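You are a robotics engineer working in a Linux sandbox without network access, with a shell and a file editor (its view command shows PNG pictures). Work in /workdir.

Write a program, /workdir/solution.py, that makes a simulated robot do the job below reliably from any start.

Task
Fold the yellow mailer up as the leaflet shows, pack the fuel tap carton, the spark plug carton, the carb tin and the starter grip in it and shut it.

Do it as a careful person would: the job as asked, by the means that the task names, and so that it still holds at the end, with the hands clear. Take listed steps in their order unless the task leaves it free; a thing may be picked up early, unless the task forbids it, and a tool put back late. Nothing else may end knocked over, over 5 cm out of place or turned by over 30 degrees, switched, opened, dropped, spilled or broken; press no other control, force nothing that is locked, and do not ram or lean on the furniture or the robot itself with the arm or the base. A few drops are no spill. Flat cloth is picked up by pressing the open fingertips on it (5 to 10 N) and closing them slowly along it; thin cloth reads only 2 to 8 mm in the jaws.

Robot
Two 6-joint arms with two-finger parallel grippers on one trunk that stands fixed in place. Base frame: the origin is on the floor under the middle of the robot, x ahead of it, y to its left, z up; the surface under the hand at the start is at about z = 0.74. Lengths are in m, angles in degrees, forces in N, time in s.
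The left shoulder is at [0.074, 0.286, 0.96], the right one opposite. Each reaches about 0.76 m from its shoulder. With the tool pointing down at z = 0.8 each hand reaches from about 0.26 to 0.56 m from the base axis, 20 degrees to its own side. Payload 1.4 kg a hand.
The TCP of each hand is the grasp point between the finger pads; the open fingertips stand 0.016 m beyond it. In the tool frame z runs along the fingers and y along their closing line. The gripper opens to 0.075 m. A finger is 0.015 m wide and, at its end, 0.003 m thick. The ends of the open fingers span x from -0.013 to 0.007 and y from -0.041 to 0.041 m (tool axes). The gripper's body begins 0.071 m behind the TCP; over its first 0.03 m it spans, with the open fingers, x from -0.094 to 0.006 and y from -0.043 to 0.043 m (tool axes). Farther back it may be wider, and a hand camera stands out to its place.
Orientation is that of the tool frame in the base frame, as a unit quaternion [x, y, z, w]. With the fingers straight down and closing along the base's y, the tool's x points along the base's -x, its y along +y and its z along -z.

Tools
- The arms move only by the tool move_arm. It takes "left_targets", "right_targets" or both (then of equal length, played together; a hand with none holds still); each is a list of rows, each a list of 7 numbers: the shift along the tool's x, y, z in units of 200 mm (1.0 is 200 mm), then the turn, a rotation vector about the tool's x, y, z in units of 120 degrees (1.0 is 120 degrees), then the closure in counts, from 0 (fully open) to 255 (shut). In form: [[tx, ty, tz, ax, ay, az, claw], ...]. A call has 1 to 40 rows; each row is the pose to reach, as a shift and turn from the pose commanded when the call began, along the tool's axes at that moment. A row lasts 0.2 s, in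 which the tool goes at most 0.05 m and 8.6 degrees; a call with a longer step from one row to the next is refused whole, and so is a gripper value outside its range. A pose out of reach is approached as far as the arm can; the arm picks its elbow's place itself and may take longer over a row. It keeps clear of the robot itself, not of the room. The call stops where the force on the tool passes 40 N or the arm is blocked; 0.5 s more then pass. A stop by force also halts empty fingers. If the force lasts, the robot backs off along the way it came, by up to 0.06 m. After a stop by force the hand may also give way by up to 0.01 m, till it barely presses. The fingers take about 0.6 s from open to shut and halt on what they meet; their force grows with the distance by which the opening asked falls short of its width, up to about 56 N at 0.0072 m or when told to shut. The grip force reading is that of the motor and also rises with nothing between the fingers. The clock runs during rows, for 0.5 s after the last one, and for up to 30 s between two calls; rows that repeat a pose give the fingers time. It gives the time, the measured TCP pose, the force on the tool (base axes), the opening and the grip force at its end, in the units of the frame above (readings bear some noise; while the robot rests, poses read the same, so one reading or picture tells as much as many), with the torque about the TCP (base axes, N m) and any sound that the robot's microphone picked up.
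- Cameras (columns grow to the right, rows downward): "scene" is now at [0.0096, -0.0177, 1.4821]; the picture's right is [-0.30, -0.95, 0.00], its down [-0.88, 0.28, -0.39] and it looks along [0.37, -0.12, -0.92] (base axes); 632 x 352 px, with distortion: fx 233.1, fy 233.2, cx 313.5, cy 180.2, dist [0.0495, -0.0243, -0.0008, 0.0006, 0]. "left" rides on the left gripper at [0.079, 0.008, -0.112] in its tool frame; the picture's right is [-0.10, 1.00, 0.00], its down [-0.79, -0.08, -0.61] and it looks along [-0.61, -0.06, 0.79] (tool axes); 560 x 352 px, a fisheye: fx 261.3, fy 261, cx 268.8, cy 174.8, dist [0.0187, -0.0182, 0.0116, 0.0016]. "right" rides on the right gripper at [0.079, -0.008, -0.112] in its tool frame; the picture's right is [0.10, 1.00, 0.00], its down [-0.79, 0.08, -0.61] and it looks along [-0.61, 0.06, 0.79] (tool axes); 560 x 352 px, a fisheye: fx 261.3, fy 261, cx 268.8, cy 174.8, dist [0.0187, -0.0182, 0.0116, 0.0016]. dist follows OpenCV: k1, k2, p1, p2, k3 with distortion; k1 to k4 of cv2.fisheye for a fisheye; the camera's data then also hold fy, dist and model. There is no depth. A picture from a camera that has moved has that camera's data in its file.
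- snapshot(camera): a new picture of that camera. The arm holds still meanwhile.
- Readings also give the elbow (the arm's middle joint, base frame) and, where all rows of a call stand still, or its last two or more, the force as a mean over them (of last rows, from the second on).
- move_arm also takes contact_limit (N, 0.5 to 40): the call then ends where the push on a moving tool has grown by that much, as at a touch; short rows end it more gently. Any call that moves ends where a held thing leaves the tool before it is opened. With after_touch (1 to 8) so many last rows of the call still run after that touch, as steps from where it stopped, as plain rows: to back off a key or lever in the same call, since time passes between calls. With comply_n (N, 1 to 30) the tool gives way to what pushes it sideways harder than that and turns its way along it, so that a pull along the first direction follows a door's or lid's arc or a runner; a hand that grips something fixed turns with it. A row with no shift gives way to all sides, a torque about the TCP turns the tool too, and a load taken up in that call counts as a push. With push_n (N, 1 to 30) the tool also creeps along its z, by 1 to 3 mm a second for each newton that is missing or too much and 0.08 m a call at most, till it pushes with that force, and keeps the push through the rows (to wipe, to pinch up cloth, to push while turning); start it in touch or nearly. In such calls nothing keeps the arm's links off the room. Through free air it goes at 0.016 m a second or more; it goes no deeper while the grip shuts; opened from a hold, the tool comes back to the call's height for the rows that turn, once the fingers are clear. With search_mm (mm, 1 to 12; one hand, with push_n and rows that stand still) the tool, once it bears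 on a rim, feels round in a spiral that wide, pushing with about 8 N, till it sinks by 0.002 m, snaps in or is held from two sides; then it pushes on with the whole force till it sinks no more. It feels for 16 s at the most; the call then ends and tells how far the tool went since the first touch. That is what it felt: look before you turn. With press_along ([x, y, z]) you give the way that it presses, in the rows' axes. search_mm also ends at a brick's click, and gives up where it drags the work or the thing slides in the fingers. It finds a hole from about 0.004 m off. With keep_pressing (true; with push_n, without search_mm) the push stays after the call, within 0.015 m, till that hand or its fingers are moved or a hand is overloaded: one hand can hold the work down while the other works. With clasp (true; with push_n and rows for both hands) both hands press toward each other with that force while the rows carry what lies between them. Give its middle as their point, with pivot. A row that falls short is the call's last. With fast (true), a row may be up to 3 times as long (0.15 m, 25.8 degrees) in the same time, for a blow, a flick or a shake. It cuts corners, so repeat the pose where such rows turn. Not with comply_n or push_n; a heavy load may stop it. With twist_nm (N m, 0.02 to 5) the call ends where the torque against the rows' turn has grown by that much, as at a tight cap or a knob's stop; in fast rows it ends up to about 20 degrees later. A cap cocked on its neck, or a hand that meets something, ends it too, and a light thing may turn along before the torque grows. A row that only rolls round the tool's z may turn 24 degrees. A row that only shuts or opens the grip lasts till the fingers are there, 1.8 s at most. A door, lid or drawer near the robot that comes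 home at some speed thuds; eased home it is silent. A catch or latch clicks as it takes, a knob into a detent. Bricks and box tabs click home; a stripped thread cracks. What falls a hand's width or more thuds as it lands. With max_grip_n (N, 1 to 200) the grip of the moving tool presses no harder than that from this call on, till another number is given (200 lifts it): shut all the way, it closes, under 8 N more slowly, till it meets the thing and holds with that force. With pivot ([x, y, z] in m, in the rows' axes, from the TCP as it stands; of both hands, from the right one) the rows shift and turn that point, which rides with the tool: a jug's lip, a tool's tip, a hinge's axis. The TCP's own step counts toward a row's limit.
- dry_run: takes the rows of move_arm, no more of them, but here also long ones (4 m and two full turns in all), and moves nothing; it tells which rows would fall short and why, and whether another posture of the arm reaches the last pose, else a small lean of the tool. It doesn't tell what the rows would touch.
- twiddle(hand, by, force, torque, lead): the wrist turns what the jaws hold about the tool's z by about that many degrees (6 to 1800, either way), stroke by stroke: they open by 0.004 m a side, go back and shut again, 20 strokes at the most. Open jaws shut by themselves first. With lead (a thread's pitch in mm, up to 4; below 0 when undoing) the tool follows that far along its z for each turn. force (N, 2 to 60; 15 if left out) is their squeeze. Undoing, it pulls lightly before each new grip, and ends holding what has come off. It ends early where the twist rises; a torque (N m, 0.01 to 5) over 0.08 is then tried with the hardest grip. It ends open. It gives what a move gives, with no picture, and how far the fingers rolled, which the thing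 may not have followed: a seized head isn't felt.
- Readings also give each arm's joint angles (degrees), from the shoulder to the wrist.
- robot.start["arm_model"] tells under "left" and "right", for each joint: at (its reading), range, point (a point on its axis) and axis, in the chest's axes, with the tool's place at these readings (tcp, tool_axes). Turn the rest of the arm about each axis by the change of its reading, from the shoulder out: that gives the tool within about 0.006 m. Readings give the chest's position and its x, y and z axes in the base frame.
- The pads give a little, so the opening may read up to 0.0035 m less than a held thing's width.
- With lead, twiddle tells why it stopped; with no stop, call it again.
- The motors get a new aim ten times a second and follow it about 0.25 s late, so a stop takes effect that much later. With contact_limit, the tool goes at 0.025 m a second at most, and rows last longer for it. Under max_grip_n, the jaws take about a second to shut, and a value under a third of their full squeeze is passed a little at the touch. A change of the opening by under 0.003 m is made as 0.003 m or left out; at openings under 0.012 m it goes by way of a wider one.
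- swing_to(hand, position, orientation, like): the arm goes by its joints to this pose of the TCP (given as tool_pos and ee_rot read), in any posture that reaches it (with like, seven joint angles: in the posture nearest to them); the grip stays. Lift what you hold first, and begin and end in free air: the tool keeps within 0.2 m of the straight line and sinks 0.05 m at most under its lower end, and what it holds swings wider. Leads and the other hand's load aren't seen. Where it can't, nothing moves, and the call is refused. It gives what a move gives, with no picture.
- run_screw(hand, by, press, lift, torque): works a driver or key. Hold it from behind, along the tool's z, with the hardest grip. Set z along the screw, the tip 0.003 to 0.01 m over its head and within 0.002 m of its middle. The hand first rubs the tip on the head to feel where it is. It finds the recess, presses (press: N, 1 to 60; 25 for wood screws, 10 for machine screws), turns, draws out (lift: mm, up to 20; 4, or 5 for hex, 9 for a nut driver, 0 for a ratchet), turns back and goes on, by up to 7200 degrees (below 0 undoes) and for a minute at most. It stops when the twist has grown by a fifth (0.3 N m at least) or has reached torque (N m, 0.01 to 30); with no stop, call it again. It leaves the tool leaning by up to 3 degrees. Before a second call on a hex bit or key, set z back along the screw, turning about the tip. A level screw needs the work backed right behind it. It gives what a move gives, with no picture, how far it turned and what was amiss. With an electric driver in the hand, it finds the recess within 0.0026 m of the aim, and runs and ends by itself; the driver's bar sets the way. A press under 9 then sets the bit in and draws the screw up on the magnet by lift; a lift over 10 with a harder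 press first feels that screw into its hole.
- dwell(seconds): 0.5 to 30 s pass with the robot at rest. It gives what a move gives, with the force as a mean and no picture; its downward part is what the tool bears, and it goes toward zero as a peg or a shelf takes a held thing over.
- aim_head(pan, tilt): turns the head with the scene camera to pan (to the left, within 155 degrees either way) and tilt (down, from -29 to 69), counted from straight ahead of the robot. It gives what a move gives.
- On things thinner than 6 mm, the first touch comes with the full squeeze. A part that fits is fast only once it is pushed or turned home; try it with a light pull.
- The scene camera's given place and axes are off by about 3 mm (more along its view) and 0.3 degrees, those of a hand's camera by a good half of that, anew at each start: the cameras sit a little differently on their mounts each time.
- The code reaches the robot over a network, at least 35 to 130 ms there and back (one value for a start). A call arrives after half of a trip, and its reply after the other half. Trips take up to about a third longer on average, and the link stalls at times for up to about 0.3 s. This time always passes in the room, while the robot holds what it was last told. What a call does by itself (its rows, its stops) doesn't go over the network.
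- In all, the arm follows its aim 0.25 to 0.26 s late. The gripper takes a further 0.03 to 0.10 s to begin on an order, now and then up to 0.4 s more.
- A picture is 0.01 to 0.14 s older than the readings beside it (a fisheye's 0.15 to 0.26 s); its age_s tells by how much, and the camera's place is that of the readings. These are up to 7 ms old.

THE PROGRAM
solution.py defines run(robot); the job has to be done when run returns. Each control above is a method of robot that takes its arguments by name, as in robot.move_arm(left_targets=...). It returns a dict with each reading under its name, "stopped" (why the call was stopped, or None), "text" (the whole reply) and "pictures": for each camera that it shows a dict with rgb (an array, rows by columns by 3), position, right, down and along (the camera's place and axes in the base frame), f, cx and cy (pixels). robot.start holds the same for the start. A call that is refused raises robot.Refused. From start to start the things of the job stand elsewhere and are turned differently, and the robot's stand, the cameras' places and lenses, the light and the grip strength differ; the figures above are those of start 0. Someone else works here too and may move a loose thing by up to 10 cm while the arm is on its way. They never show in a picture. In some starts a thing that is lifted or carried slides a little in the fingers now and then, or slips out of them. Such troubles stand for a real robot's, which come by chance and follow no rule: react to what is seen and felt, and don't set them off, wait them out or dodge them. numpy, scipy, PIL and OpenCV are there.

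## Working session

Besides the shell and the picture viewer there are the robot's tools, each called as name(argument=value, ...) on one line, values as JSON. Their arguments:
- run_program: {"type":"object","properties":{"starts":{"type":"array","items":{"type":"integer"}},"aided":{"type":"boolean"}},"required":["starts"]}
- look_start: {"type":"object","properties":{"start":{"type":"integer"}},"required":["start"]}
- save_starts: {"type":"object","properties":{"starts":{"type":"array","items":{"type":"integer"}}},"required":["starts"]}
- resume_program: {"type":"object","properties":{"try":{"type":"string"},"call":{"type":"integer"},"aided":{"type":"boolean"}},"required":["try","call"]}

Start 0 reads:
time: 0.0
left_tool_pos: [0.2666, 0.0538, 0.9518]
left_ee_rot: [0.001, 1.0, -0.001, -0.002]
left_force: [0.0, 0.3, 0.7]
left_moment: [-0.03, 0.04, 0.0]
left_grip_width: 0.075
left_gripper_force: 0.0
left_joint angles: [44.4, 17.7, 0.0, 90.5, 71.9, 89.8, 44.3]
left_elbow: [0.132, 0.23, 1.212]
right_tool_pos: [0.3095, -0.2453, 0.9515]
right_ee_rot: [0.0, 1.0, -0.001, -0.001]
right_force: [0.2, 0.0, 0.2]
right_moment: [0.01, 0.0, -0.01]
right_grip_width: 0.075
right_gripper_force: 0.1
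right_joint angles: [10.6, 6.2, 0.0, 104.5, 69.4, 90.1, 10.6]
right_elbow: [0.1082, -0.291, 1.2219]
chest position: [-0.0001, 0.0, 0.9601]
chest axes: [[1.0, 0.0, 0.0], [0.0, 1.0, 0.0], [0.0, 0.0, 1.0]]
head pan, tilt: [-17.7, 66.9]
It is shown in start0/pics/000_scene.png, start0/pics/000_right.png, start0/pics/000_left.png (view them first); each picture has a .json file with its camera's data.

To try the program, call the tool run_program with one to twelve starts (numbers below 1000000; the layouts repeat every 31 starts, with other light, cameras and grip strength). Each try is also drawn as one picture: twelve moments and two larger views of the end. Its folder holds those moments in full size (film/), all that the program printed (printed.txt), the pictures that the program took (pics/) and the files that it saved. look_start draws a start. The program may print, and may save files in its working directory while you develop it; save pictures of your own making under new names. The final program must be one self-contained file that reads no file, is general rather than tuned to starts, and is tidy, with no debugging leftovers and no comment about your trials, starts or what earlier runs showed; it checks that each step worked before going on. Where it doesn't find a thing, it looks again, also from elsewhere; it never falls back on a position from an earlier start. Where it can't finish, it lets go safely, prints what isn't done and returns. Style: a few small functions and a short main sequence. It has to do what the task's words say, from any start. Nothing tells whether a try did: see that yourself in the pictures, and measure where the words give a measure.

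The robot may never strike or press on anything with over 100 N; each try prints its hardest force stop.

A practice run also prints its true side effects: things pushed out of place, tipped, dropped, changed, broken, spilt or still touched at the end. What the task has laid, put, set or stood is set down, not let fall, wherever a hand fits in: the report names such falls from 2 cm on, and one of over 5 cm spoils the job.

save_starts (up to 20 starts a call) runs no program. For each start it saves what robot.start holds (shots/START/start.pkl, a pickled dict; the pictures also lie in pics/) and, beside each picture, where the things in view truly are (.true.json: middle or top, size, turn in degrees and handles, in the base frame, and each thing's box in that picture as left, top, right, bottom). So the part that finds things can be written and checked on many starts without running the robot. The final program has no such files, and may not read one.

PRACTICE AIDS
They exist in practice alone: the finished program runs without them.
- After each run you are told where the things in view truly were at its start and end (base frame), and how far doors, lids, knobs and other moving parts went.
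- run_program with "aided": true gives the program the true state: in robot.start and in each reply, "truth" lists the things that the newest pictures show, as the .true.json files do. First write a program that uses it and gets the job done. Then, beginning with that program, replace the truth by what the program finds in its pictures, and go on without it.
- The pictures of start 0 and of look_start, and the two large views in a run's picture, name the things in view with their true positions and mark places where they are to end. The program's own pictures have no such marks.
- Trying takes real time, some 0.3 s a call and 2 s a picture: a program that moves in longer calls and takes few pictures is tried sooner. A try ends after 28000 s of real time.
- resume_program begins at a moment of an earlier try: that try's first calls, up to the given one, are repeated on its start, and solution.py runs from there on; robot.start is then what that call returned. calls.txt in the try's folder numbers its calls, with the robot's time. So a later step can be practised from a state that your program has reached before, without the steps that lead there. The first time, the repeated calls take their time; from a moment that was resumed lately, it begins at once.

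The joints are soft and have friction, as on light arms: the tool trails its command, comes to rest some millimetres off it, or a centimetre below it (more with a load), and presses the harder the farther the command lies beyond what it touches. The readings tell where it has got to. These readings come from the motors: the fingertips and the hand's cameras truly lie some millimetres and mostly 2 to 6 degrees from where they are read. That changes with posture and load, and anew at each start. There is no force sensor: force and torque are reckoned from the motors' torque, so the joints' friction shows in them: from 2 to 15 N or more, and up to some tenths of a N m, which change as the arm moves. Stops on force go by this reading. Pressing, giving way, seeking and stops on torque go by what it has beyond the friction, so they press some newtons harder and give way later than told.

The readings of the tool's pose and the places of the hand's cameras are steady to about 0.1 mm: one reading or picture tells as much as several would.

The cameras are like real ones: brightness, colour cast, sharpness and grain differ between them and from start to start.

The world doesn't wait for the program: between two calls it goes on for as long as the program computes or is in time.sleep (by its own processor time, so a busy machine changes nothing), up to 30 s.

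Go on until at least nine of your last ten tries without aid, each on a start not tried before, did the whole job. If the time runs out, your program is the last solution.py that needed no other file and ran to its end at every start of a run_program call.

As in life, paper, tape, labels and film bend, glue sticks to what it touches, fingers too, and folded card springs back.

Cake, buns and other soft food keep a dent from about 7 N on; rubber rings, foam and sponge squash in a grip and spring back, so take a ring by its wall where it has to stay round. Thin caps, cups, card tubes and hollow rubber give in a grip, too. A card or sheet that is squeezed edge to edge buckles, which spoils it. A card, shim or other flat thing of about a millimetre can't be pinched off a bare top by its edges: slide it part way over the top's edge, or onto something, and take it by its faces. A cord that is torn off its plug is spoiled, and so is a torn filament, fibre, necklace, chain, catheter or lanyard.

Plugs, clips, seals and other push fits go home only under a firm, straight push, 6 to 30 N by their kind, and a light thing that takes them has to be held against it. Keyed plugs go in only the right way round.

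```bash
cd /workdir; ls -laR . | head -50; cat start0/pics/*.json; nproc; free -g; python3 -c "import sys; print(sys.version)"; pip list 2>/dev/null
```

```text
.:
total 16
drwxr-xr-x  4 agent agent 4096 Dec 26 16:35 .
drwxr-xr-x 22 root  root  4096 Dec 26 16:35 ..
drwxr-xr-x  2 agent agent 4096 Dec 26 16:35 pics
drwxr-xr-x  3 agent agent 4096 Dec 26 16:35 start0

./pics:
total 8
drwxr-xr-x 2 agent agent 4096 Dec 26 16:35 .
drwxr-xr-x 4 agent agent 4096 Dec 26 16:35 ..

./start0:
total 12
drwxr-xr-x 3 agent agent 4096 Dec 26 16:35 .
drwxr-xr-x 4 agent agent 4096 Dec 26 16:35 ..
drwxr-xr-x 2 agent agent 4096 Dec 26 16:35 pics

./start0/pics:
total 952
drwxr-xr-x 2 agent agent   4096 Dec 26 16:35 .
drwxr-xr-x 3 agent agent   4096 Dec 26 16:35 ..
-rw-r--r-- 1 agent agent    276 Jan  1  1970 000_left.json
-rw-r--r-- 1 agent agent 296929 Jan  1  1970 000_left.png
-rw-r--r-- 1 agent agent    275 Jan  1  1970 000_right.json
-rw-r--r-- 1 agent agent 297251 Jan  1  1970 000_right.png
-rw-r--r-- 1 agent agent    279 Jan  1  1970 000_scene.json
-rw-r--r-- 1 agent agent 352309 Jan  1  1970 000_scene.png
{"position": [0.1881, 0.0615, 1.0644], "right": [0.0976, 0.9952, -0.0015], "down": [0.7881, -0.0764, 0.6107], "along": [0.6077, -0.0609, -0.7918], "f": 261.3, "cx": 268.8, "cy": 174.8, "fy": 261.0, "dist": [0.0187, -0.0182, 0.0116, 0.0016], "model": "fisheye", "age_s": 0.223}{"position": [0.2304, -0.2526, 1.0636], "right": [-0.0979, 0.9952, -0.0026], "down": [0.7873, 0.079, 0.6115], "along": [0.6088, 0.0579, -0.7913], "f": 261.3, "cx": 268.8, "cy": 174.8, "fy": 261.0, "dist": [0.0187, -0.0182, 0.0116, 0.0016], "model": "fisheye", "age_s": 0.181}{"position": [0.0096, -0.0177, 1.4821], "right": [-0.3037, -0.9528, 0.0], "down": [-0.8762, 0.2793, -0.3928], "along": [0.3742, -0.1193, -0.9196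], "f": 233.1, "cx": 313.5, "cy": 180.2, "fy": 233.2, "dist": [0.0495, -0.0243, -0.0008, 0.0006, 0], "model": "radial", "age_s": 0.121}2
               total        used        free      shared  buff/cache   available
Mem:               3           0           3           0           0           3
Swap:              0           0           0
3.13.15 (main, Aug  5 2026, 12:25:43) [GCC 15.3.0]
```

View /workdir/start0/pics/000_scene.png

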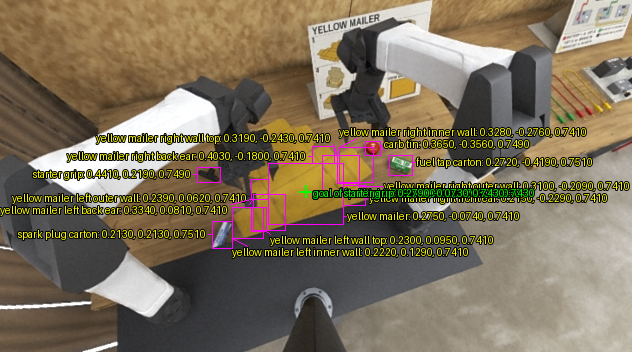

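View /workdir/start0/pics/000_right.png

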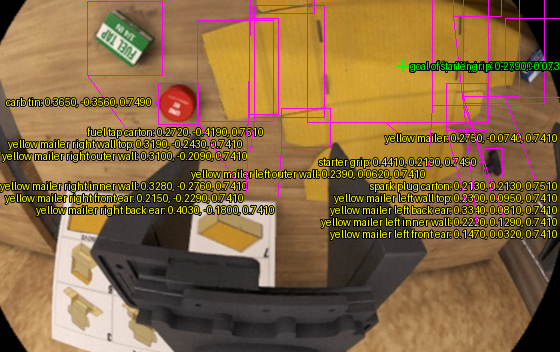

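View /workdir/start0/pics/000_left.png

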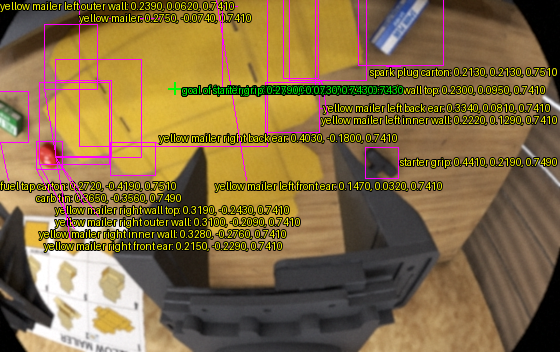

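save_starts(starts=[0,1,2,3,4,5,6,7,8,9,10,11,12,13,14,15])

```text
shots/0: start.pkl, pics/000_scene.true.json, pics/000_right.true.json, pics/000_left.true.json
shots/1: start.pkl, pics/000_scene.true.json, pics/000_right.true.json, pics/000_left.true.json
shots/2: start.pkl, pics/000_scene.true.json, pics/000_right.true.json, pics/000_left.true.json
shots/3: start.pkl, pics/000_scene.true.json, pics/000_right.true.json, pics/000_left.true.json
shots/4: start.pkl, pics/000_scene.true.json, pics/000_right.true.json, pics/000_left.true.json
shots/5: start.pkl, pics/000_scene.true.json, pics/000_right.true.json, pics/000_left.true.json
shots/6: start.pkl, pics/000_scene.true.json, pics/000_right.true.json, pics/000_left.true.json
shots/7: start.pkl, pics/000_scene.true.json, pics/000_right.true.json, pics/000_left.true.json
shots/8: start.pkl, pics/000_scene.true.json, pics/000_right.true.json, pics/000_left.true.json
shots/9: start.pkl, pics/000_scene.true.json, pics/000_right.true.json, pics/000_left.true.json
shots/10: start.pkl, pics/000_scene.true.json, pics/000_right.true.json, pics/000_left.true.json
shots/11: start.pkl, pics/000_scene.true.json, pics/000_right.true.json, pics/000_left.true.json
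shots/12: start.pkl, pics/000_scene.true.json, pics/000_right.true.json, pics/000_left.true.json
shots/13: start.pkl, pics/000_scene.true.json, pics/000_right.true.json, pics/000_left.true.json
shots/14: start.pkl, pics/000_scene.true.json, pics/000_right.true.json, pics/000_left.true.json
shots/15: start.pkl, pics/000_scene.true.json, pics/000_right.true.json, pics/000_left.true.json
```

save_starts(starts=[16,17,18,19,20,21,22,23,24,25,26,27,28,29,30])

```text
shots/16: start.pkl, pics/000_scene.true.json, pics/000_right.true.json, pics/000_left.true.json
shots/17: start.pkl, pics/000_scene.true.json, pics/000_right.true.json, pics/000_left.true.json
shots/18: start.pkl, pics/000_scene.true.json, pics/000_right.true.json, pics/000_left.true.json
shots/19: start.pkl, pics/000_scene.true.json, pics/000_right.true.json, pics/000_left.true.json
shots/20: start.pkl, pics/000_scene.true.json, pics/000_right.true.json, pics/000_left.true.json
shots/21: start.pkl, pics/000_scene.true.json, pics/000_right.true.json, pics/000_left.true.json
shots/22: start.pkl, pics/000_scene.true.json, pics/000_right.true.json, pics/000_left.true.json
shots/23: start.pkl, pics/000_scene.true.json, pics/000_right.true.json, pics/000_left.true.json
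shots/24: start.pkl, pics/000_scene.true.json, pics/000_right.true.json, pics/000_left.true.json
shots/25: start.pkl, pics/000_scene.true.json, pics/000_right.true.json, pics/000_left.true.json
shots/26: start.pkl, pics/000_scene.true.json, pics/000_right.true.json, pics/000_left.true.json
shots/27: start.pkl, pics/000_scene.true.json, pics/000_right.true.json, pics/000_left.true.json
shots/28: start.pkl, pics/000_scene.true.json, pics/000_right.true.json, pics/000_left.true.json
shots/29: start.pkl, pics/000_scene.true.json, pics/000_right.true.json, pics/000_left.true.json
shots/30: start.pkl, pics/000_scene.true.json, pics/000_right.true.json, pics/000_left.true.json
```

```bash
cd /workdir; ls -R shots/0; python3 -c "
import pickle, json
s=pickle.load(open('shots/0/start.pkl','rb'))
for k,v in s.items():
    if k=='pictures':
        for c,p in v.items(): print(c,{a:(b if a!='rgb' else b.shape) for a,b in p.items()})
    else: print(k,repr(v))
"; cat shots/0/pics/000_scene.true.json; python3 -c "import cv2, scipy, numpy; print(cv2.__version__, scipy.__version__, numpy.__version__)"
```

```text
shots/0:
pics
start.pkl

shots/0/pics:
000_left.json
000_left.png
000_left.true.json
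000_right.json
000_right.png
000_right.true.json
000_scene.json
000_scene.png
000_scene.true.json
stopped None
text 'time: 0.0\nleft_tool_pos: [0.2666, 0.0538, 0.9518]\nleft_ee_rot: [0.001, 1.0, -0.001, -0.002]\nleft_force: [0.0, 0.3, 0.7]\nleft_moment: [-0.03, 0.04, 0.0]\nleft_grip_width: 0.075\nleft_gripper_force: 0.0\nleft_joint angles: [44.4, 17.7, 0.0, 90.5, 71.9, 89.8, 44.3]\nleft_elbow: [0.132, 0.23, 1.212]\nright_tool_pos: [0.3095, -0.2453, 0.9515]\nright_ee_rot: [0.0, 1.0, -0.001, -0.001]\nright_force: [0.2, 0.0, 0.2]\nright_moment: [0.01, 0.0, -0.01]\nright_grip_width: 0.075\nright_gripper_force: 0.1\nright_joint angles: [10.6, 6.2, 0.0, 104.5, 69.4, 90.1, 10.6]\nright_elbow: [0.1082, -0.291, 1.2219]\nchest position: [-0.0001, 0.0, 0.9601]\nchest axes: [[1.0, 0.0, 0.0], [0.0, 1.0, 0.0], [0.0, 0.0, 1.0]]\nhead pan, tilt: [-17.7, 66.9]'
time 0.0
left_tool_pos [0.2666, 0.0538, 0.9518]
left_ee_rot [0.001, 1.0, -0.001, -0.002]
left_force [0.0, 0.3, 0.7]
left_moment [-0.03, 0.04, 0.0]
left_grip_width 0.075
left_gripper_force 0.0
left_joint angles [44.4, 17.7, 0.0, 90.5, 71.9, 89.8, 44.3]
left_elbow [0.132, 0.23, 1.212]
right_tool_pos [0.3095, -0.2453, 0.9515]
right_ee_rot [0.0, 1.0, -0.001, -0.001]
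right_force [0.2, 0.0, 0.2]
right_moment [0.01, 0.0, -0.01]
right_grip_width 0.075
right_gripper_force 0.1
right_joint angles [10.6, 6.2, 0.0, 104.5, 69.4, 90.1, 10.6]
right_elbow [0.1082, -0.291, 1.2219]
chest position [-0.0001, 0.0, 0.9601]
chest axes [[1.0, 0.0, 0.0], [0.0, 1.0, 0.0], [0.0, 0.0, 1.0]]
head pan, tilt [-17.7, 66.9]
scene {'position': array([ 0.0096, -0.0177,  1.4821]), 'right': array([-0.3037, -0.9528,  0.    ]), 'down': array([-0.8762,  0.2793, -0.3928]), 'along': array([ 0.3742, -0.1193, -0.9196]), 'f': 233.1, 'cx': 313.5, 'cy': 180.2, 'fy': 233.2, 'dist': array([ 0.0495, -0.0243, -0.0008,  0.0006,  0.    ]), 'model': 'radial', 'age_s': 0.121, 'rgb': (352, 632, 3)}
right {'position': array([ 0.2304, -0.2526,  1.0636]), 'right': array([-0.0979,  0.9952, -0.0026]), 'down': array([0.7873, 0.079 , 0.6115]), 'along': array([ 0.6088,  0.0579, -0.7913]), 'f': 261.3, 'cx': 268.8, 'cy': 174.8, 'fy': 261.0, 'dist': array([ 0.0187, -0.0182,  0.0116,  0.0016]), 'model': 'fisheye', 'age_s': 0.181, 'rgb': (352, 560, 3)}
left {'position': array([0.1881, 0.0615, 1.0644]), 'right': array([ 0.0976,  0.9952, -0.0015]), 'down': array([ 0.7881, -0.0764,  0.6107]), 'along': array([ 0.6077, -0.0609, -0.7918]), 'f': 261.3, 'cx': 268.8, 'cy': 174.8, 'fy': 261.0, 'dist': array([ 0.0187, -0.0182,  0.0116,  0.0016]), 'model': 'fisheye', 'age_s': 0.223, 'rgb': (352, 560, 3)}
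arm_model {'left': {'at': [44.42, 17.7, 0.0, 90.49, 71.88, 89.84, 44.34], 'range': [[-148.0, 173.0], [-88.0, 118.0], [0.0, 0.0], [2.0, 175.0], [-88.0, 88.0], [2.0, 178.0], [-118.0, 118.0]], 'point': [[0.06, 0.3, -0.0409], [0.0743, 0.286, 0.0], [0.0743, 0.286, 0.0], [0.1316, 0.2298, 0.2515], [0.3112, 0.0538, 0.232], [0.3394, 0.0262, 0.158], [0.311, 0.0538, 0.1227]], 'axis': [[0.0, 0.0, -1.0], [0.7, 0.7142, 0.0], [0.0, 0.0, 0.0], [0.7, 0.7142, 0.0], [0.7, 0.7142, 0.0], [0.7142, -0.7, -0.0012], [0.0028, 0.0012, 1.0]], 'slides': [False, False, False, False, False, False, False], 'tcp': [0.2667, 0.0537, -0.0081], 'tool_axes': [[-1.0, 0.0014, 0.0028], [0.0014, 1.0, -0.0012], [-0.0028, -0.0012, -1.0]]}, 'right': {'at': [10.61, 6.24, 0.0, 104.49, 69.38, 90.13, 10.64], 'range': [[-148.0, 173.0], [-88.0, 118.0], [0.0, 0.0], [2.0, 175.0], [-88.0, 88.0], [2.0, 178.0], [-118.0, 118.0]], 'point': [[0.06, -0.3, -0.0409], [0.0797, -0.2963, 0.0], [0.0797, -0.2963, 0.0], [0.1078, -0.291, 0.2624], [0.3539, -0.2449, 0.2318], [0.3926, -0.2377, 0.1578], [0.3538, -0.245, 0.1225]], 'axis': [[0.0, 0.0, 1.0], [-0.1841, 0.9829, 0.0], [0.0, 0.0, 0.0], [-0.1841, 0.9829, 0.0], [-0.1841, 0.9829, 0.0], [-0.9829, -0.1841, 0.0019], [-0.0014, -0.0026, -1.0]], 'slides': [False, False, False, False, False, False, False], 'tcp': [0.3096, -0.2454, -0.0084], 'tool_axes': [[-1.0, 0.0004, 0.0014], [0.0004, 1.0, -0.0026], [-0.0014, -0.0026, -1.0]]}}
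{"time_s": 0.0, "things": [{"name": "yellow mailer", "centre": [0.275, -0.074, 0.741], "size": [0.216, 0.133, 0.003], "yaw": -75.0, "tilt": 0, "foot_top_z": [0.74, 0.743], "box": [268, 163, 343, 224]}, {"name": "fuel tap carton", "centre": [0.272, -0.419, 0.751], "size": [0.066, 0.042, 0.022], "yaw": -132.0, "tilt": 0, "foot_top_z": [0.74, 0.762], "box": [389, 155, 412, 175]}, {"name": "yellow mailer inside", "top": [0.279, -0.073, 0.743], "size": [0.172, 0.106], "yaw": -75.0}, {"name": "spark plug carton", "centre": [0.213, 0.213, 0.751], "size": [0.088, 0.024, 0.022], "yaw": -33.0, "tilt": 0, "foot_top_z": [0.74, 0.762], "box": [212, 221, 232, 248]}, {"name": "carb tin", "centre": [0.365, -0.356, 0.749], "size": [0.049, 0.049, 0.019], "yaw": -113.0, "tilt": 0, "foot_top_z": [0.74, 0.759], "box": [365, 141, 380, 155]}, {"name": "starter grip", "centre": [0.441, 0.219, 0.749], "size": [0.076, 0.04, 0.019], "yaw": 50.0, "tilt": 0, "foot_top_z": [0.74, 0.759], "box": [197, 167, 220, 182]}, {"name": "yellow mailer left outer wall", "centre": [0.239, 0.062, 0.741], "moves": "turns", "axis": [0.97, 0.25, 0.0], "pivot": [0.247, 0.031, 0.741], "now": 0.0, "shut_open": [90.0, 0.0], "box": [253, 194, 285, 230]}, {"name": "yellow mailer right wall top", "centre": [0.319, -0.243, 0.741], "moves": "turns", "axis": [-0.97, -0.25, 0.0], "pivot": [0.318, -0.239, 0.741], "now": 0.0, "shut_open": [90.0, 0.0], "box": [337, 155, 359, 183]}, {"name": "yellow mailer right outer wall", "centre": [0.31, -0.209, 0.741], "moves": "turns", "axis": [-0.97, -0.25, 0.0], "pivot": [0.302, -0.178, 0.741], "now": 0.0, "shut_open": [90.0, 0.0], "box": [322, 155, 359, 193]}, {"name": "yellow mailer right inner wall", "centre": [0.328, -0.276, 0.741], "handles": [[0.334, -0.299, 0.741]], "moves": "turns",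 "axis": [-0.97, -0.25, 0.0], "pivot": [0.32, -0.246, 0.741], "now": 0.0, "shut_open": [90.0, 0.0], "box": [339, 147, 373, 182]}, {"name": "yellow mailer left wall top", "centre": [0.23, 0.095, 0.741], "moves": "turns", "axis": [0.97, 0.25, 0.0], "pivot": [0.231, 0.092, 0.741], "now": 0.0, "shut_open": [90.0, 0.0], "box": [251, 207, 266, 231]}, {"name": "yellow mailer left back ear", "centre": [0.334, 0.081, 0.741], "handles": [[0.324, 0.104, 0.741]], "moves": "turns", "axis": [0.97, 0.25, 0.0], "pivot": [0.344, 0.053, 0.741], "now": 0.0, "shut_open": [90.0, 0.0], "box": [251, 179, 268, 199]}, {"name": "yellow mailer left inner wall", "centre": [0.222, 0.129, 0.741], "handles": [[0.216, 0.151, 0.741]], "moves": "turns", "axis": [0.97, 0.25, 0.0], "pivot": [0.229, 0.099, 0.741], "now": 0.0, "shut_open": [90.0, 0.0], "box": [232, 207, 263, 238]}, {"name": "yellow mailer right front ear", "centre": [0.215, -0.229, 0.741], "handles": [[0.225, -0.251, 0.741]], "moves": "turns", "axis": [-0.97, -0.25, 0.0], "pivot": [0.206, -0.2, 0.741], "now": -0.0, "shut_open": [90.0, 0.0], "box": [343, 185, 365, 205]}, {"name": "yellow mailer right back ear", "centre": [0.403, -0.18, 0.741], "handles": [[0.405, -0.204, 0.741]], "moves": "turns", "axis": [-0.97, -0.25, 0.0], "pivot": [0.397, -0.15, 0.741], "now": 0.0, "shut_open": [90.0, 0.0], "box": [312, 146, 334, 163]}, {"name": "yellow mailer left front ear", "centre": [0.147, 0.032, 0.741], "handles": [[0.144, 0.057, 0.741]], "moves": "turns", "axis": [0.97, 0.25, 0.0], "pivot": [0.153, 0.003, 0.741], "now": -0.0, "shut_open": [90.0, 0.0]}]}4.12.0 1.16.1 2.3.5
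```

```bash
cd /workdir; mkdir -p v; cat > up.py <<'E'
import sys, cv2
def up(p,o,s=3,box=None):
    im=cv2.imread(p)
    if box: im=im[box[1]:box[3],box[0]:box[2]]
    cv2.imwrite(o,cv2.resize(im,None,fx=s,fy=s,interpolation=cv2.INTER_CUBIC))
if __name__=='__main__':
    up(sys.argv[1],sys.argv[2],float(sys.argv[3]),[int(a) for a in sys.argv[4:8]] if len(sys.argv)>4 else None)
E
python3 up.py shots/0/pics/000_scene.png v/a.png 2.5; python3 up.py shots/0/pics/000_right.png v/b.png 2.5
python3 - <<'E'
import json
for s in range(31):
    T={}
    for c in ['scene','left','right']:
        for t in json.load(open(f'shots/{s}/pics/000_{c}.true.json'))['things']:
            T[t['name']]=t
    print(s,' | '.join(f"{n[:6]} {t['centre'][0]:.2f},{t['centre'][1]:.2f} {[int(round(1000*a)) for a in t['size']]} {t['yaw']:.0f}" for n,t in sorted(T.items(),reverse=True) if 'size' in t and 'centre' in t))
E
```

```text
0 yellow 0.28,-0.07 [216, 133, 3] -75 | starte 0.44,0.22 [76, 40, 19] 50 | spark  0.21,0.21 [88, 24, 22] -33 | fuel t 0.27,-0.42 [66, 42, 22] -132 | carb t 0.36,-0.36 [49, 49, 19] -113
1 yellow 0.44,-0.12 [216, 133, 3] -61 | starte 0.44,0.19 [76, 40, 19] -48 | spark  0.56,0.25 [88, 24, 22] 67 | fuel t 0.43,-0.42 [66, 42, 22] 70 | carb t 0.68,-0.35 [49, 49, 19] 90
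2 yellow 0.37,-0.08 [216, 133, 3] -84 | starte 0.50,0.13 [76, 40, 19] -55 | spark  0.50,0.27 [88, 24, 22] 80 | fuel t 0.28,-0.36 [66, 42, 22] 70 | carb t 0.51,-0.31 [49, 49, 19] -6
3 yellow 0.41,0.03 [216, 133, 3] -107 | starte 0.36,0.34 [76, 40, 19] 174 | spark  0.26,0.24 [88, 24, 22] 169 | fuel t 0.45,-0.22 [66, 42, 22] -123 | carb t 0.45,-0.46 [49, 49, 19] -157
4 yellow 0.32,-0.09 [216, 133, 3] -76 | starte 0.46,0.17 [76, 40, 19] 105 | spark  0.30,0.31 [88, 24, 22] 161 | fuel t 0.43,-0.38 [66, 42, 22] 57 | carb t 0.20,-0.36 [49, 49, 19] 14
5 yellow 0.30,0.09 [216, 133, 3] -101 | starte 0.53,0.26 [76, 40, 19] 24 | spark  0.36,0.44 [88, 24, 22] -131 | fuel t 0.25,-0.30 [66, 42, 22] 158 | carb t 0.37,-0.17 [49, 49, 19] -179
6 yellow 0.30,0.09 [216, 133, 3] -102 | starte 0.48,0.29 [76, 40, 19] 156 | spark  0.39,0.41 [88, 24, 22] 101 | fuel t 0.40,-0.24 [66, 42, 22] 51 | carb t 0.26,-0.33 [49, 49, 19] 27
7 yellow 0.26,-0.09 [216, 133, 3] -89 | starte 0.22,0.22 [76, 40, 19] -69 | spark  0.41,0.24 [88, 24, 22] 92 | fuel t 0.26,-0.38 [66, 42, 22] -179 | carb t 0.39,-0.38 [49, 49, 19] 128
8 yellow 0.30,-0.05 [216, 133, 3] -54 | starte 0.23,0.22 [76, 40, 19] 151 | spark  0.42,0.27 [88, 24, 22] -131 | fuel t 0.26,-0.38 [66, 42, 22] 35 | carb t 0.46,-0.35 [49, 49, 19] -40
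9 yellow 0.31,0.05 [216, 133, 3] -111 | starte 0.42,0.36 [76, 40, 19] -117 | spark  0.56,0.20 [88, 24, 22] 87 | fuel t 0.51,-0.30 [66, 42, 22] 41 | carb t 0.30,-0.35 [49, 49, 19] -40
10 yellow 0.43,0.06 [216, 133, 3] -97 | starte 0.58,0.27 [76, 40, 19] -131 | spark  0.29,0.25 [88, 24, 22] 82 | fuel t 0.48,-0.39 [66, 42, 22] 64 | carb t 0.57,-0.25 [49, 49, 19] -8
11 yellow 0.34,0.02 [216, 133, 3] -77 | starte 0.35,0.37 [76, 40, 19] -139 | spark  0.51,0.36 [88, 24, 22] -81 | fuel t 0.44,-0.34 [66, 42, 22] -16 | carb t 0.59,-0.23 [49, 49, 19] 9
12 yellow 0.37,-0.02 [216, 133, 3] -101 | starte 0.64,0.19 [76, 40, 19] -117 | spark  0.33,0.31 [88, 24, 22] -103 | fuel t 0.55,-0.29 [66, 42, 22] -96 | carb t 0.49,-0.41 [49, 49, 19] -90
13 yellow 0.28,0.03 [216, 133, 3] -96 | starte 0.42,0.35 [76, 40, 19] -23 | spark  0.28,0.35 [88, 24, 22] 123 | fuel t 0.29,-0.31 [66, 42, 22] -173 | carb t 0.45,-0.20 [49, 49, 19] 143
14 yellow 0.46,-0.02 [216, 133, 3] -2 | starte 0.43,0.42 [76, 40, 19] 110 | spark  0.21,0.26 [88, 24, 22] 37 | fuel t 0.38,-0.25 [66, 42, 22] -1 | carb t 0.47,-0.26 [49, 49, 19] 67
15 yellow 0.39,-0.01 [216, 133, 3] -73 | starte 0.29,0.34 [76, 40, 19] 158 | spark  0.53,0.30 [88, 24, 22] -111 | fuel t 0.41,-0.30 [66, 42, 22] -86 | carb t 0.60,-0.17 [49, 49, 19] 131
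16 yellow 0.38,-0.14 [216, 133, 3] -74 | starte 0.43,0.11 [76, 40, 19] 92 | spark  0.36,0.24 [88, 24, 22] -40 | fuel t 0.27,-0.47 [66, 42, 22] -111 | carb t 0.39,-0.43 [49, 49, 19] -80
17 yellow 0.40,-0.04 [216, 133, 3] -33 | starte 0.24,0.32 [76, 40, 19] 179 | spark  0.24,0.23 [88, 24, 22] -35 | fuel t 0.29,-0.48 [66, 42, 22] 13 | carb t 0.34,-0.32 [49, 49, 19] 36
18 yellow 0.38,0.10 [216, 133, 3] -97 | starte 0.66,0.29 [76, 40, 19] 64 | spark  0.58,0.36 [88, 24, 22] -179 | fuel t 0.34,-0.25 [66, 42, 22] 32 | carb t 0.55,-0.26 [49, 49, 19] -96
19 yellow 0.47,0.03 [216, 133, 3] -174 | starte 0.28,0.23 [76, 40, 19] -112 | spark  0.38,0.29 [88, 24, 22] -65 | fuel t 0.41,-0.30 [66, 42, 22] -30 | carb t 0.28,-0.30 [49, 49, 19] -102
20 yellow 0.41,-0.06 [216, 133, 3] -89 | starte 0.58,0.20 [76, 40, 19] 118 | spark  0.31,0.29 [88, 24, 22] 96 | fuel t 0.42,-0.41 [66, 42, 22] -45 | carb t 0.55,-0.29 [49, 49, 19] -132
21 yellow 0.40,-0.14 [216, 133, 3] -80 | starte 0.60,0.12 [76, 40, 19] 77 | spark  0.50,0.28 [88, 24, 22] -159 | fuel t 0.32,-0.49 [66, 42, 22] 114 | carb t 0.41,-0.45 [49, 49, 19] -174
22 yellow 0.32,-0.08 [216, 133, 3] -96 | starte 0.58,0.15 [76, 40, 19] -123 | spark  0.33,0.25 [88, 24, 22] -114 | fuel t 0.44,-0.34 [66, 42, 22] -12 | carb t 0.55,-0.36 [49, 49, 19] 140
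23 yellow 0.36,-0.01 [216, 133, 3] -94 | starte 0.58,0.27 [76, 40, 19] -95 | spark  0.39,0.33 [88, 24, 22] -69 | fuel t 0.32,-0.37 [66, 42, 22] 76 | carb t 0.59,-0.38 [49, 49, 19] -37
24 yellow 0.29,-0.05 [216, 133, 3] -78 | starte 0.53,0.18 [76, 40, 19] -21 | spark  0.27,0.25 [88, 24, 22] -153 | fuel t 0.30,-0.42 [66, 42, 22] -106 | carb t 0.38,-0.38 [49, 49, 19] -65
25 yellow 0.38,0.03 [216, 133, 3] -78 | starte 0.46,0.27 [76, 40, 19] -67 | spark  0.24,0.34 [88, 24, 22] 129 | fuel t 0.23,-0.14 [66, 42, 22] -94 | carb t 0.36,-0.29 [49, 49, 19] -43
26 yellow 0.28,-0.01 [216, 133, 3] -121 | starte 0.56,0.16 [76, 40, 19] -40 | spark  0.34,0.29 [88, 24, 22] -135 | fuel t 0.29,-0.35 [66, 42, 22] 138 | carb t 0.42,-0.33 [49, 49, 19] 149
27 yellow 0.36,0.07 [216, 133, 3] -101 | starte 0.58,0.31 [76, 40, 19] -97 | spark  0.43,0.37 [88, 24, 22] -117 | fuel t 0.31,-0.28 [66, 42, 22] 6 | carb t 0.46,-0.18 [49, 49, 19] -3
28 yellow 0.36,0.02 [216, 133, 3] -74 | starte 0.48,0.32 [76, 40, 19] 29 | spark  0.38,0.33 [88, 24, 22] 72 | fuel t 0.48,-0.29 [66, 42, 22] 97 | carb t 0.57,-0.12 [49, 49, 19] 68
29 yellow 0.35,-0.13 [216, 133, 3] -68 | starte 0.44,0.28 [76, 40, 19] 32 | spark  0.63,0.14 [88, 24, 22] -74 | fuel t 0.49,-0.44 [66, 42, 22] -98 | carb t 0.38,-0.43 [49, 49, 19] -147
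30 yellow 0.29,0.04 [216, 133, 3] -88 | starte 0.52,0.26 [76, 40, 19] 153 | spark  0.28,0.38 [88, 24, 22] -49 | fuel t 0.49,-0.16 [66, 42, 22] 13 | carb t 0.42,-0.29 [49, 49, 19] -100
```

View /workdir/v/a.png

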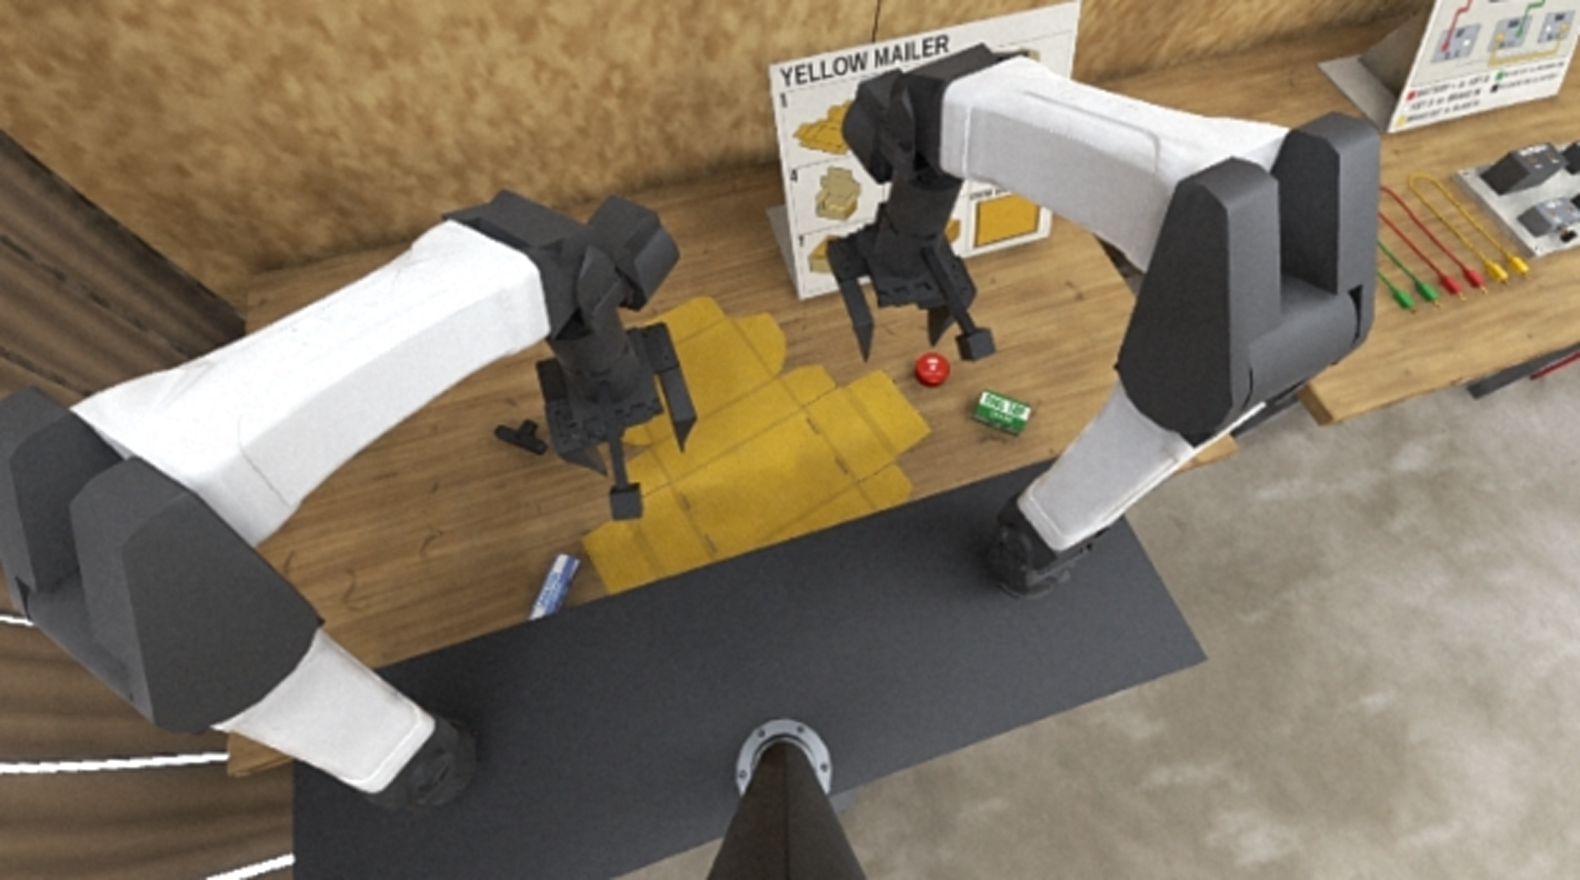

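```bash
cd /workdir; python3 - <<'E'
import cv2, numpy as np
for k,ss in enumerate([range(0,16),range(16,31)]):
    ims=[]
    for s in ss:
        im=cv2.imread(f'shots/{s}/pics/000_scene.png')[0:300,100:560].copy()
        cv2.putText(im,str(s),(5,25),0,0.9,(0,0,255),2); ims.append(im)
    while len(ims)<16: ims.append(np.zeros_like(ims[0]))
    cv2.imwrite(f'v/m{k}.png',np.vstack([np.hstack(ims[i*4:i*4+4]) for i in range(4)]))
E
```

```text
(no output)
```

View /workdir/v/m0.png

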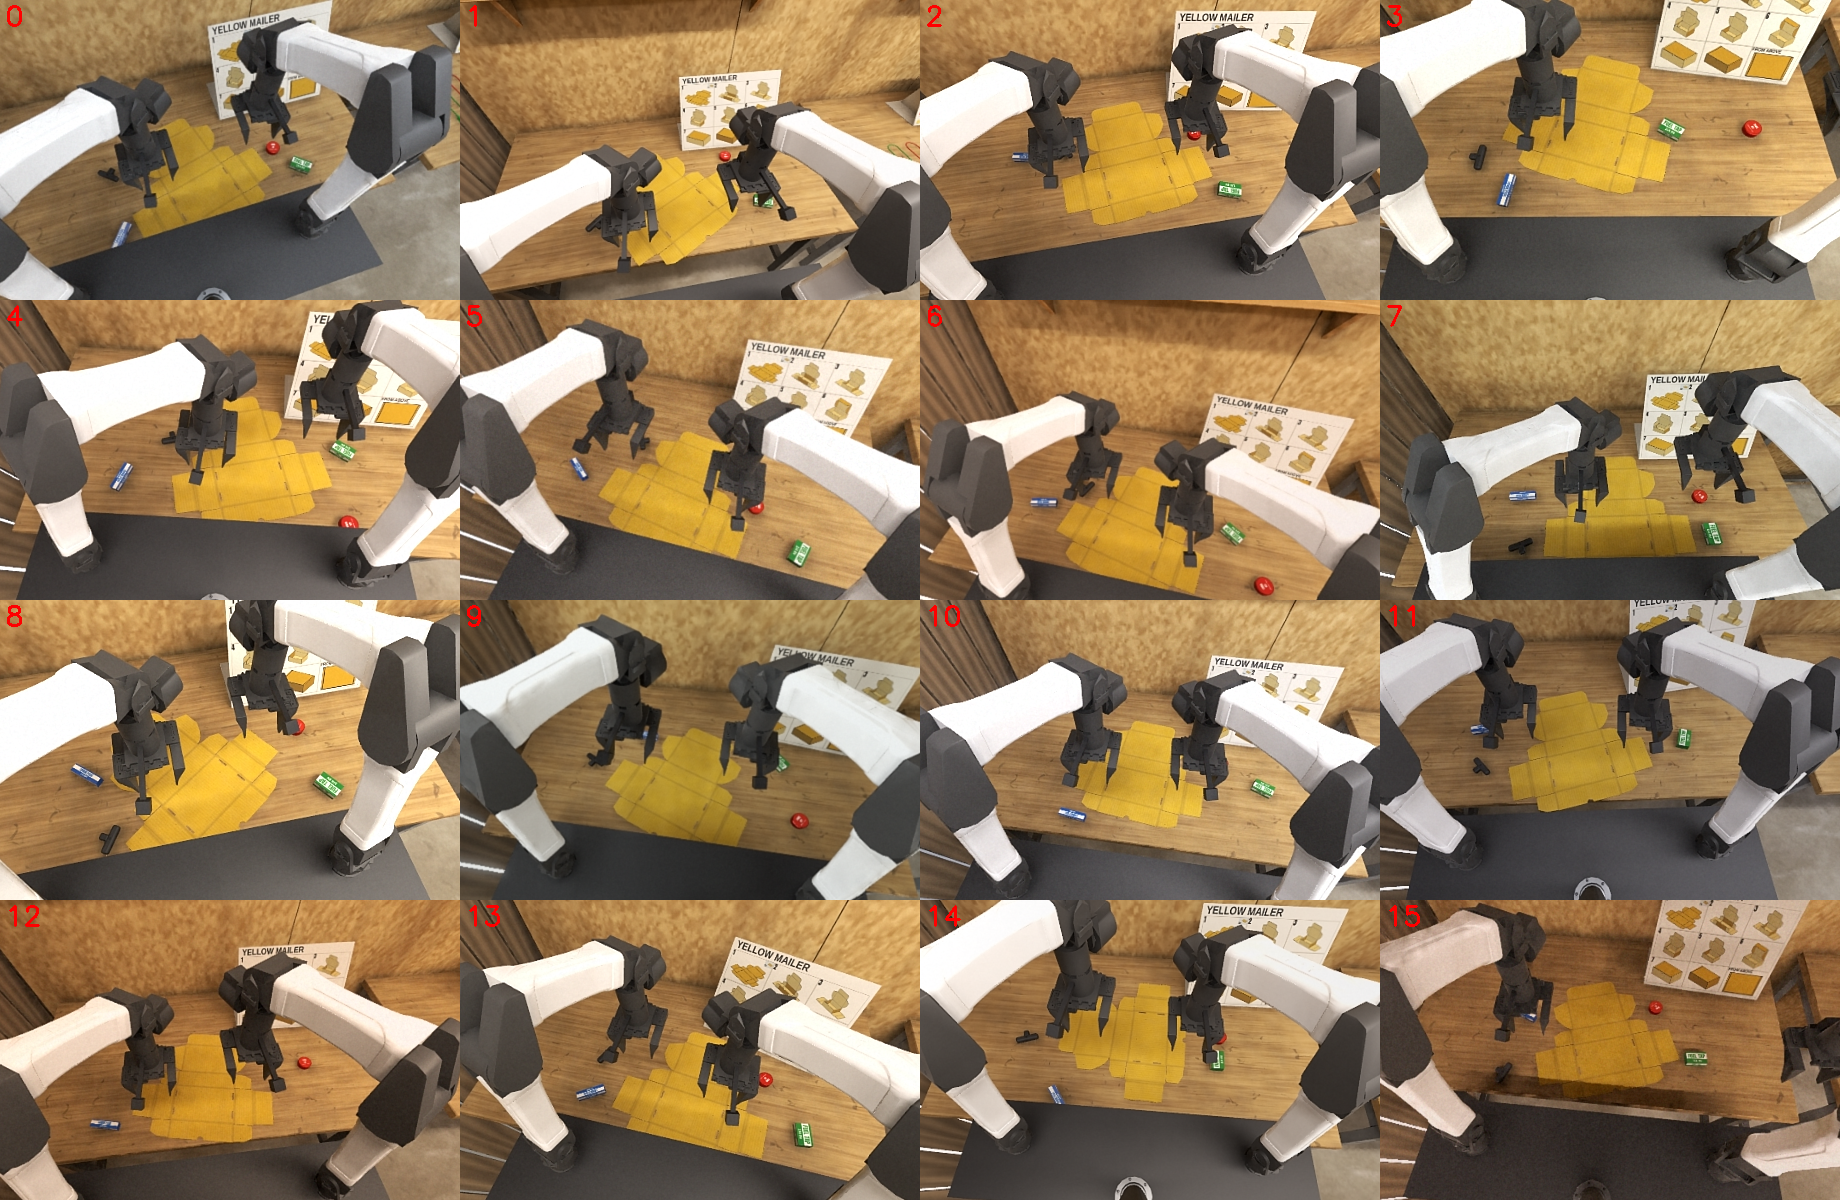

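View /workdir/v/m1.png

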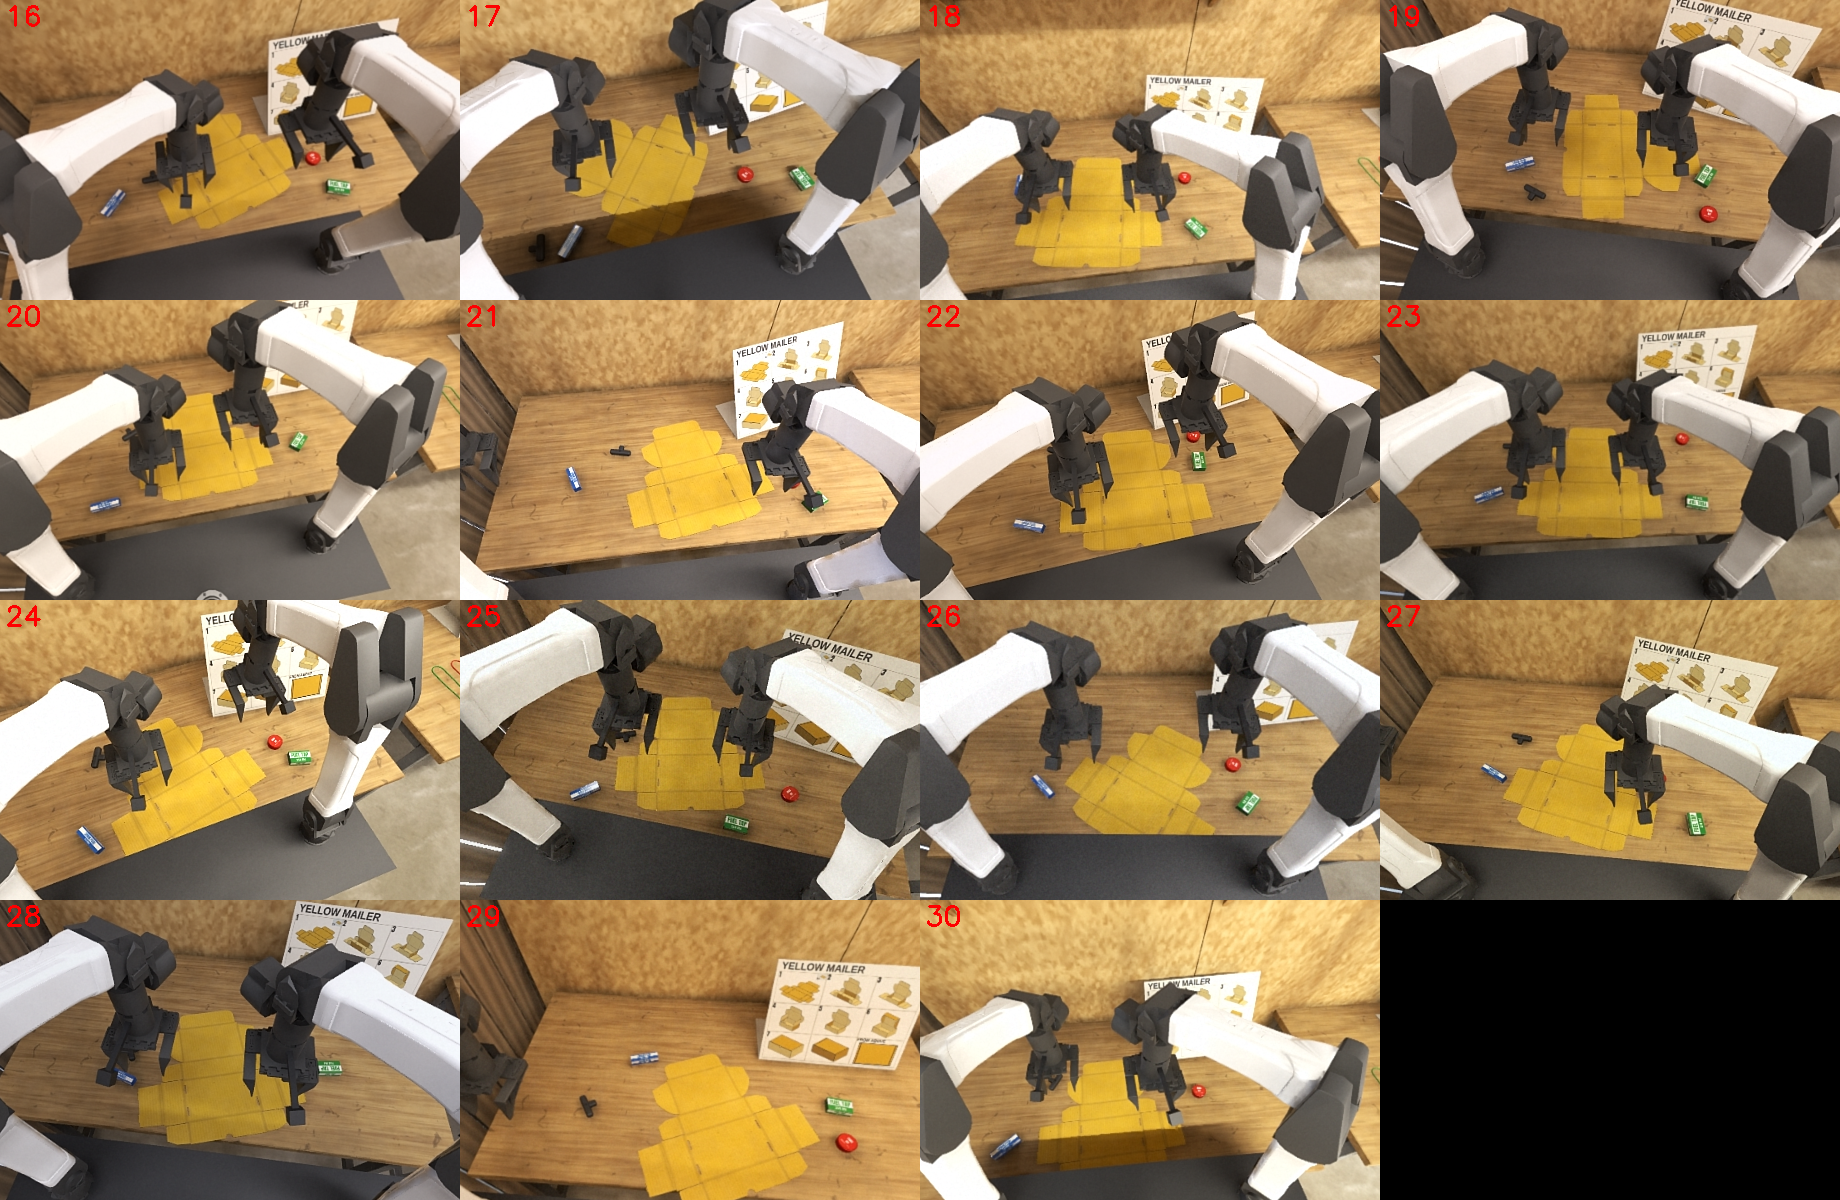

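```bash
cd /workdir; cat > solution.py <<'E'
import numpy as np, json, pickle
from scipy.spatial.transform import Rotation as Rot
def pose(r,h): return np.array(r[h+'_tool_pos']), Rot.from_quat(r[h+'_ee_rot'])
def down(yaw=0,pitch=0):
    return Rot.from_euler('z',yaw,degrees=True)*Rot.from_euler('y',-pitch,degrees=True)*Rot.from_quat([0,1,0,0])
def run(robot):
    s=robot.start
    print(json.dumps(s['truth']))
    cmd={h:pose(s,h) for h in ('left','right')}
    def go(h,p,R,claw=0):
        p0,R0=cmd[h]; d=R0.inv().apply(np.array(p)-p0); w=(R0.inv()*R).as_rotvec(degrees=True)
        n=int(max(np.linalg.norm(d)/0.04,np.linalg.norm(w)/7))+1
        rows=[[*(d*k/n/0.2),*(w*k/n/120),claw] for k in range(1,n+1)]
        r=robot.move_arm(**{h+'_targets':[[float(a) for a in x] for x in rows]})
        cmd[h]=(np.array(p),R)
        print('go',h,p,R.as_quat().round(3)); print(r['text']); print(list(r.keys()), list(r['pictures'].keys()))
        return r
    go('left',[0.25,0.45,0.98],down(0))
    go('right',[0.45,-0.33,0.90],down(-10,30))
    r=robot.snapshot(camera='right'); print(r['text'])
    go('right',[0.52,-0.36,0.85],down(-15,35))
    r=robot.snapshot(camera='right')
    go('right',[0.25,-0.45,0.98],down(0))
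    r=robot.snapshot(camera='scene'); print(json.dumps(r['truth']))
    go('right',[0.40,-0.12,0.98],down(20,-20))
    r=robot.snapshot(camera='right')
    go('right',[0.45,-0.12,0.85],down(20,-20),255)
    r=robot.snapshot(camera='right')
    r=robot.snapshot(camera='scene')
E
```

```text
(no output)
```

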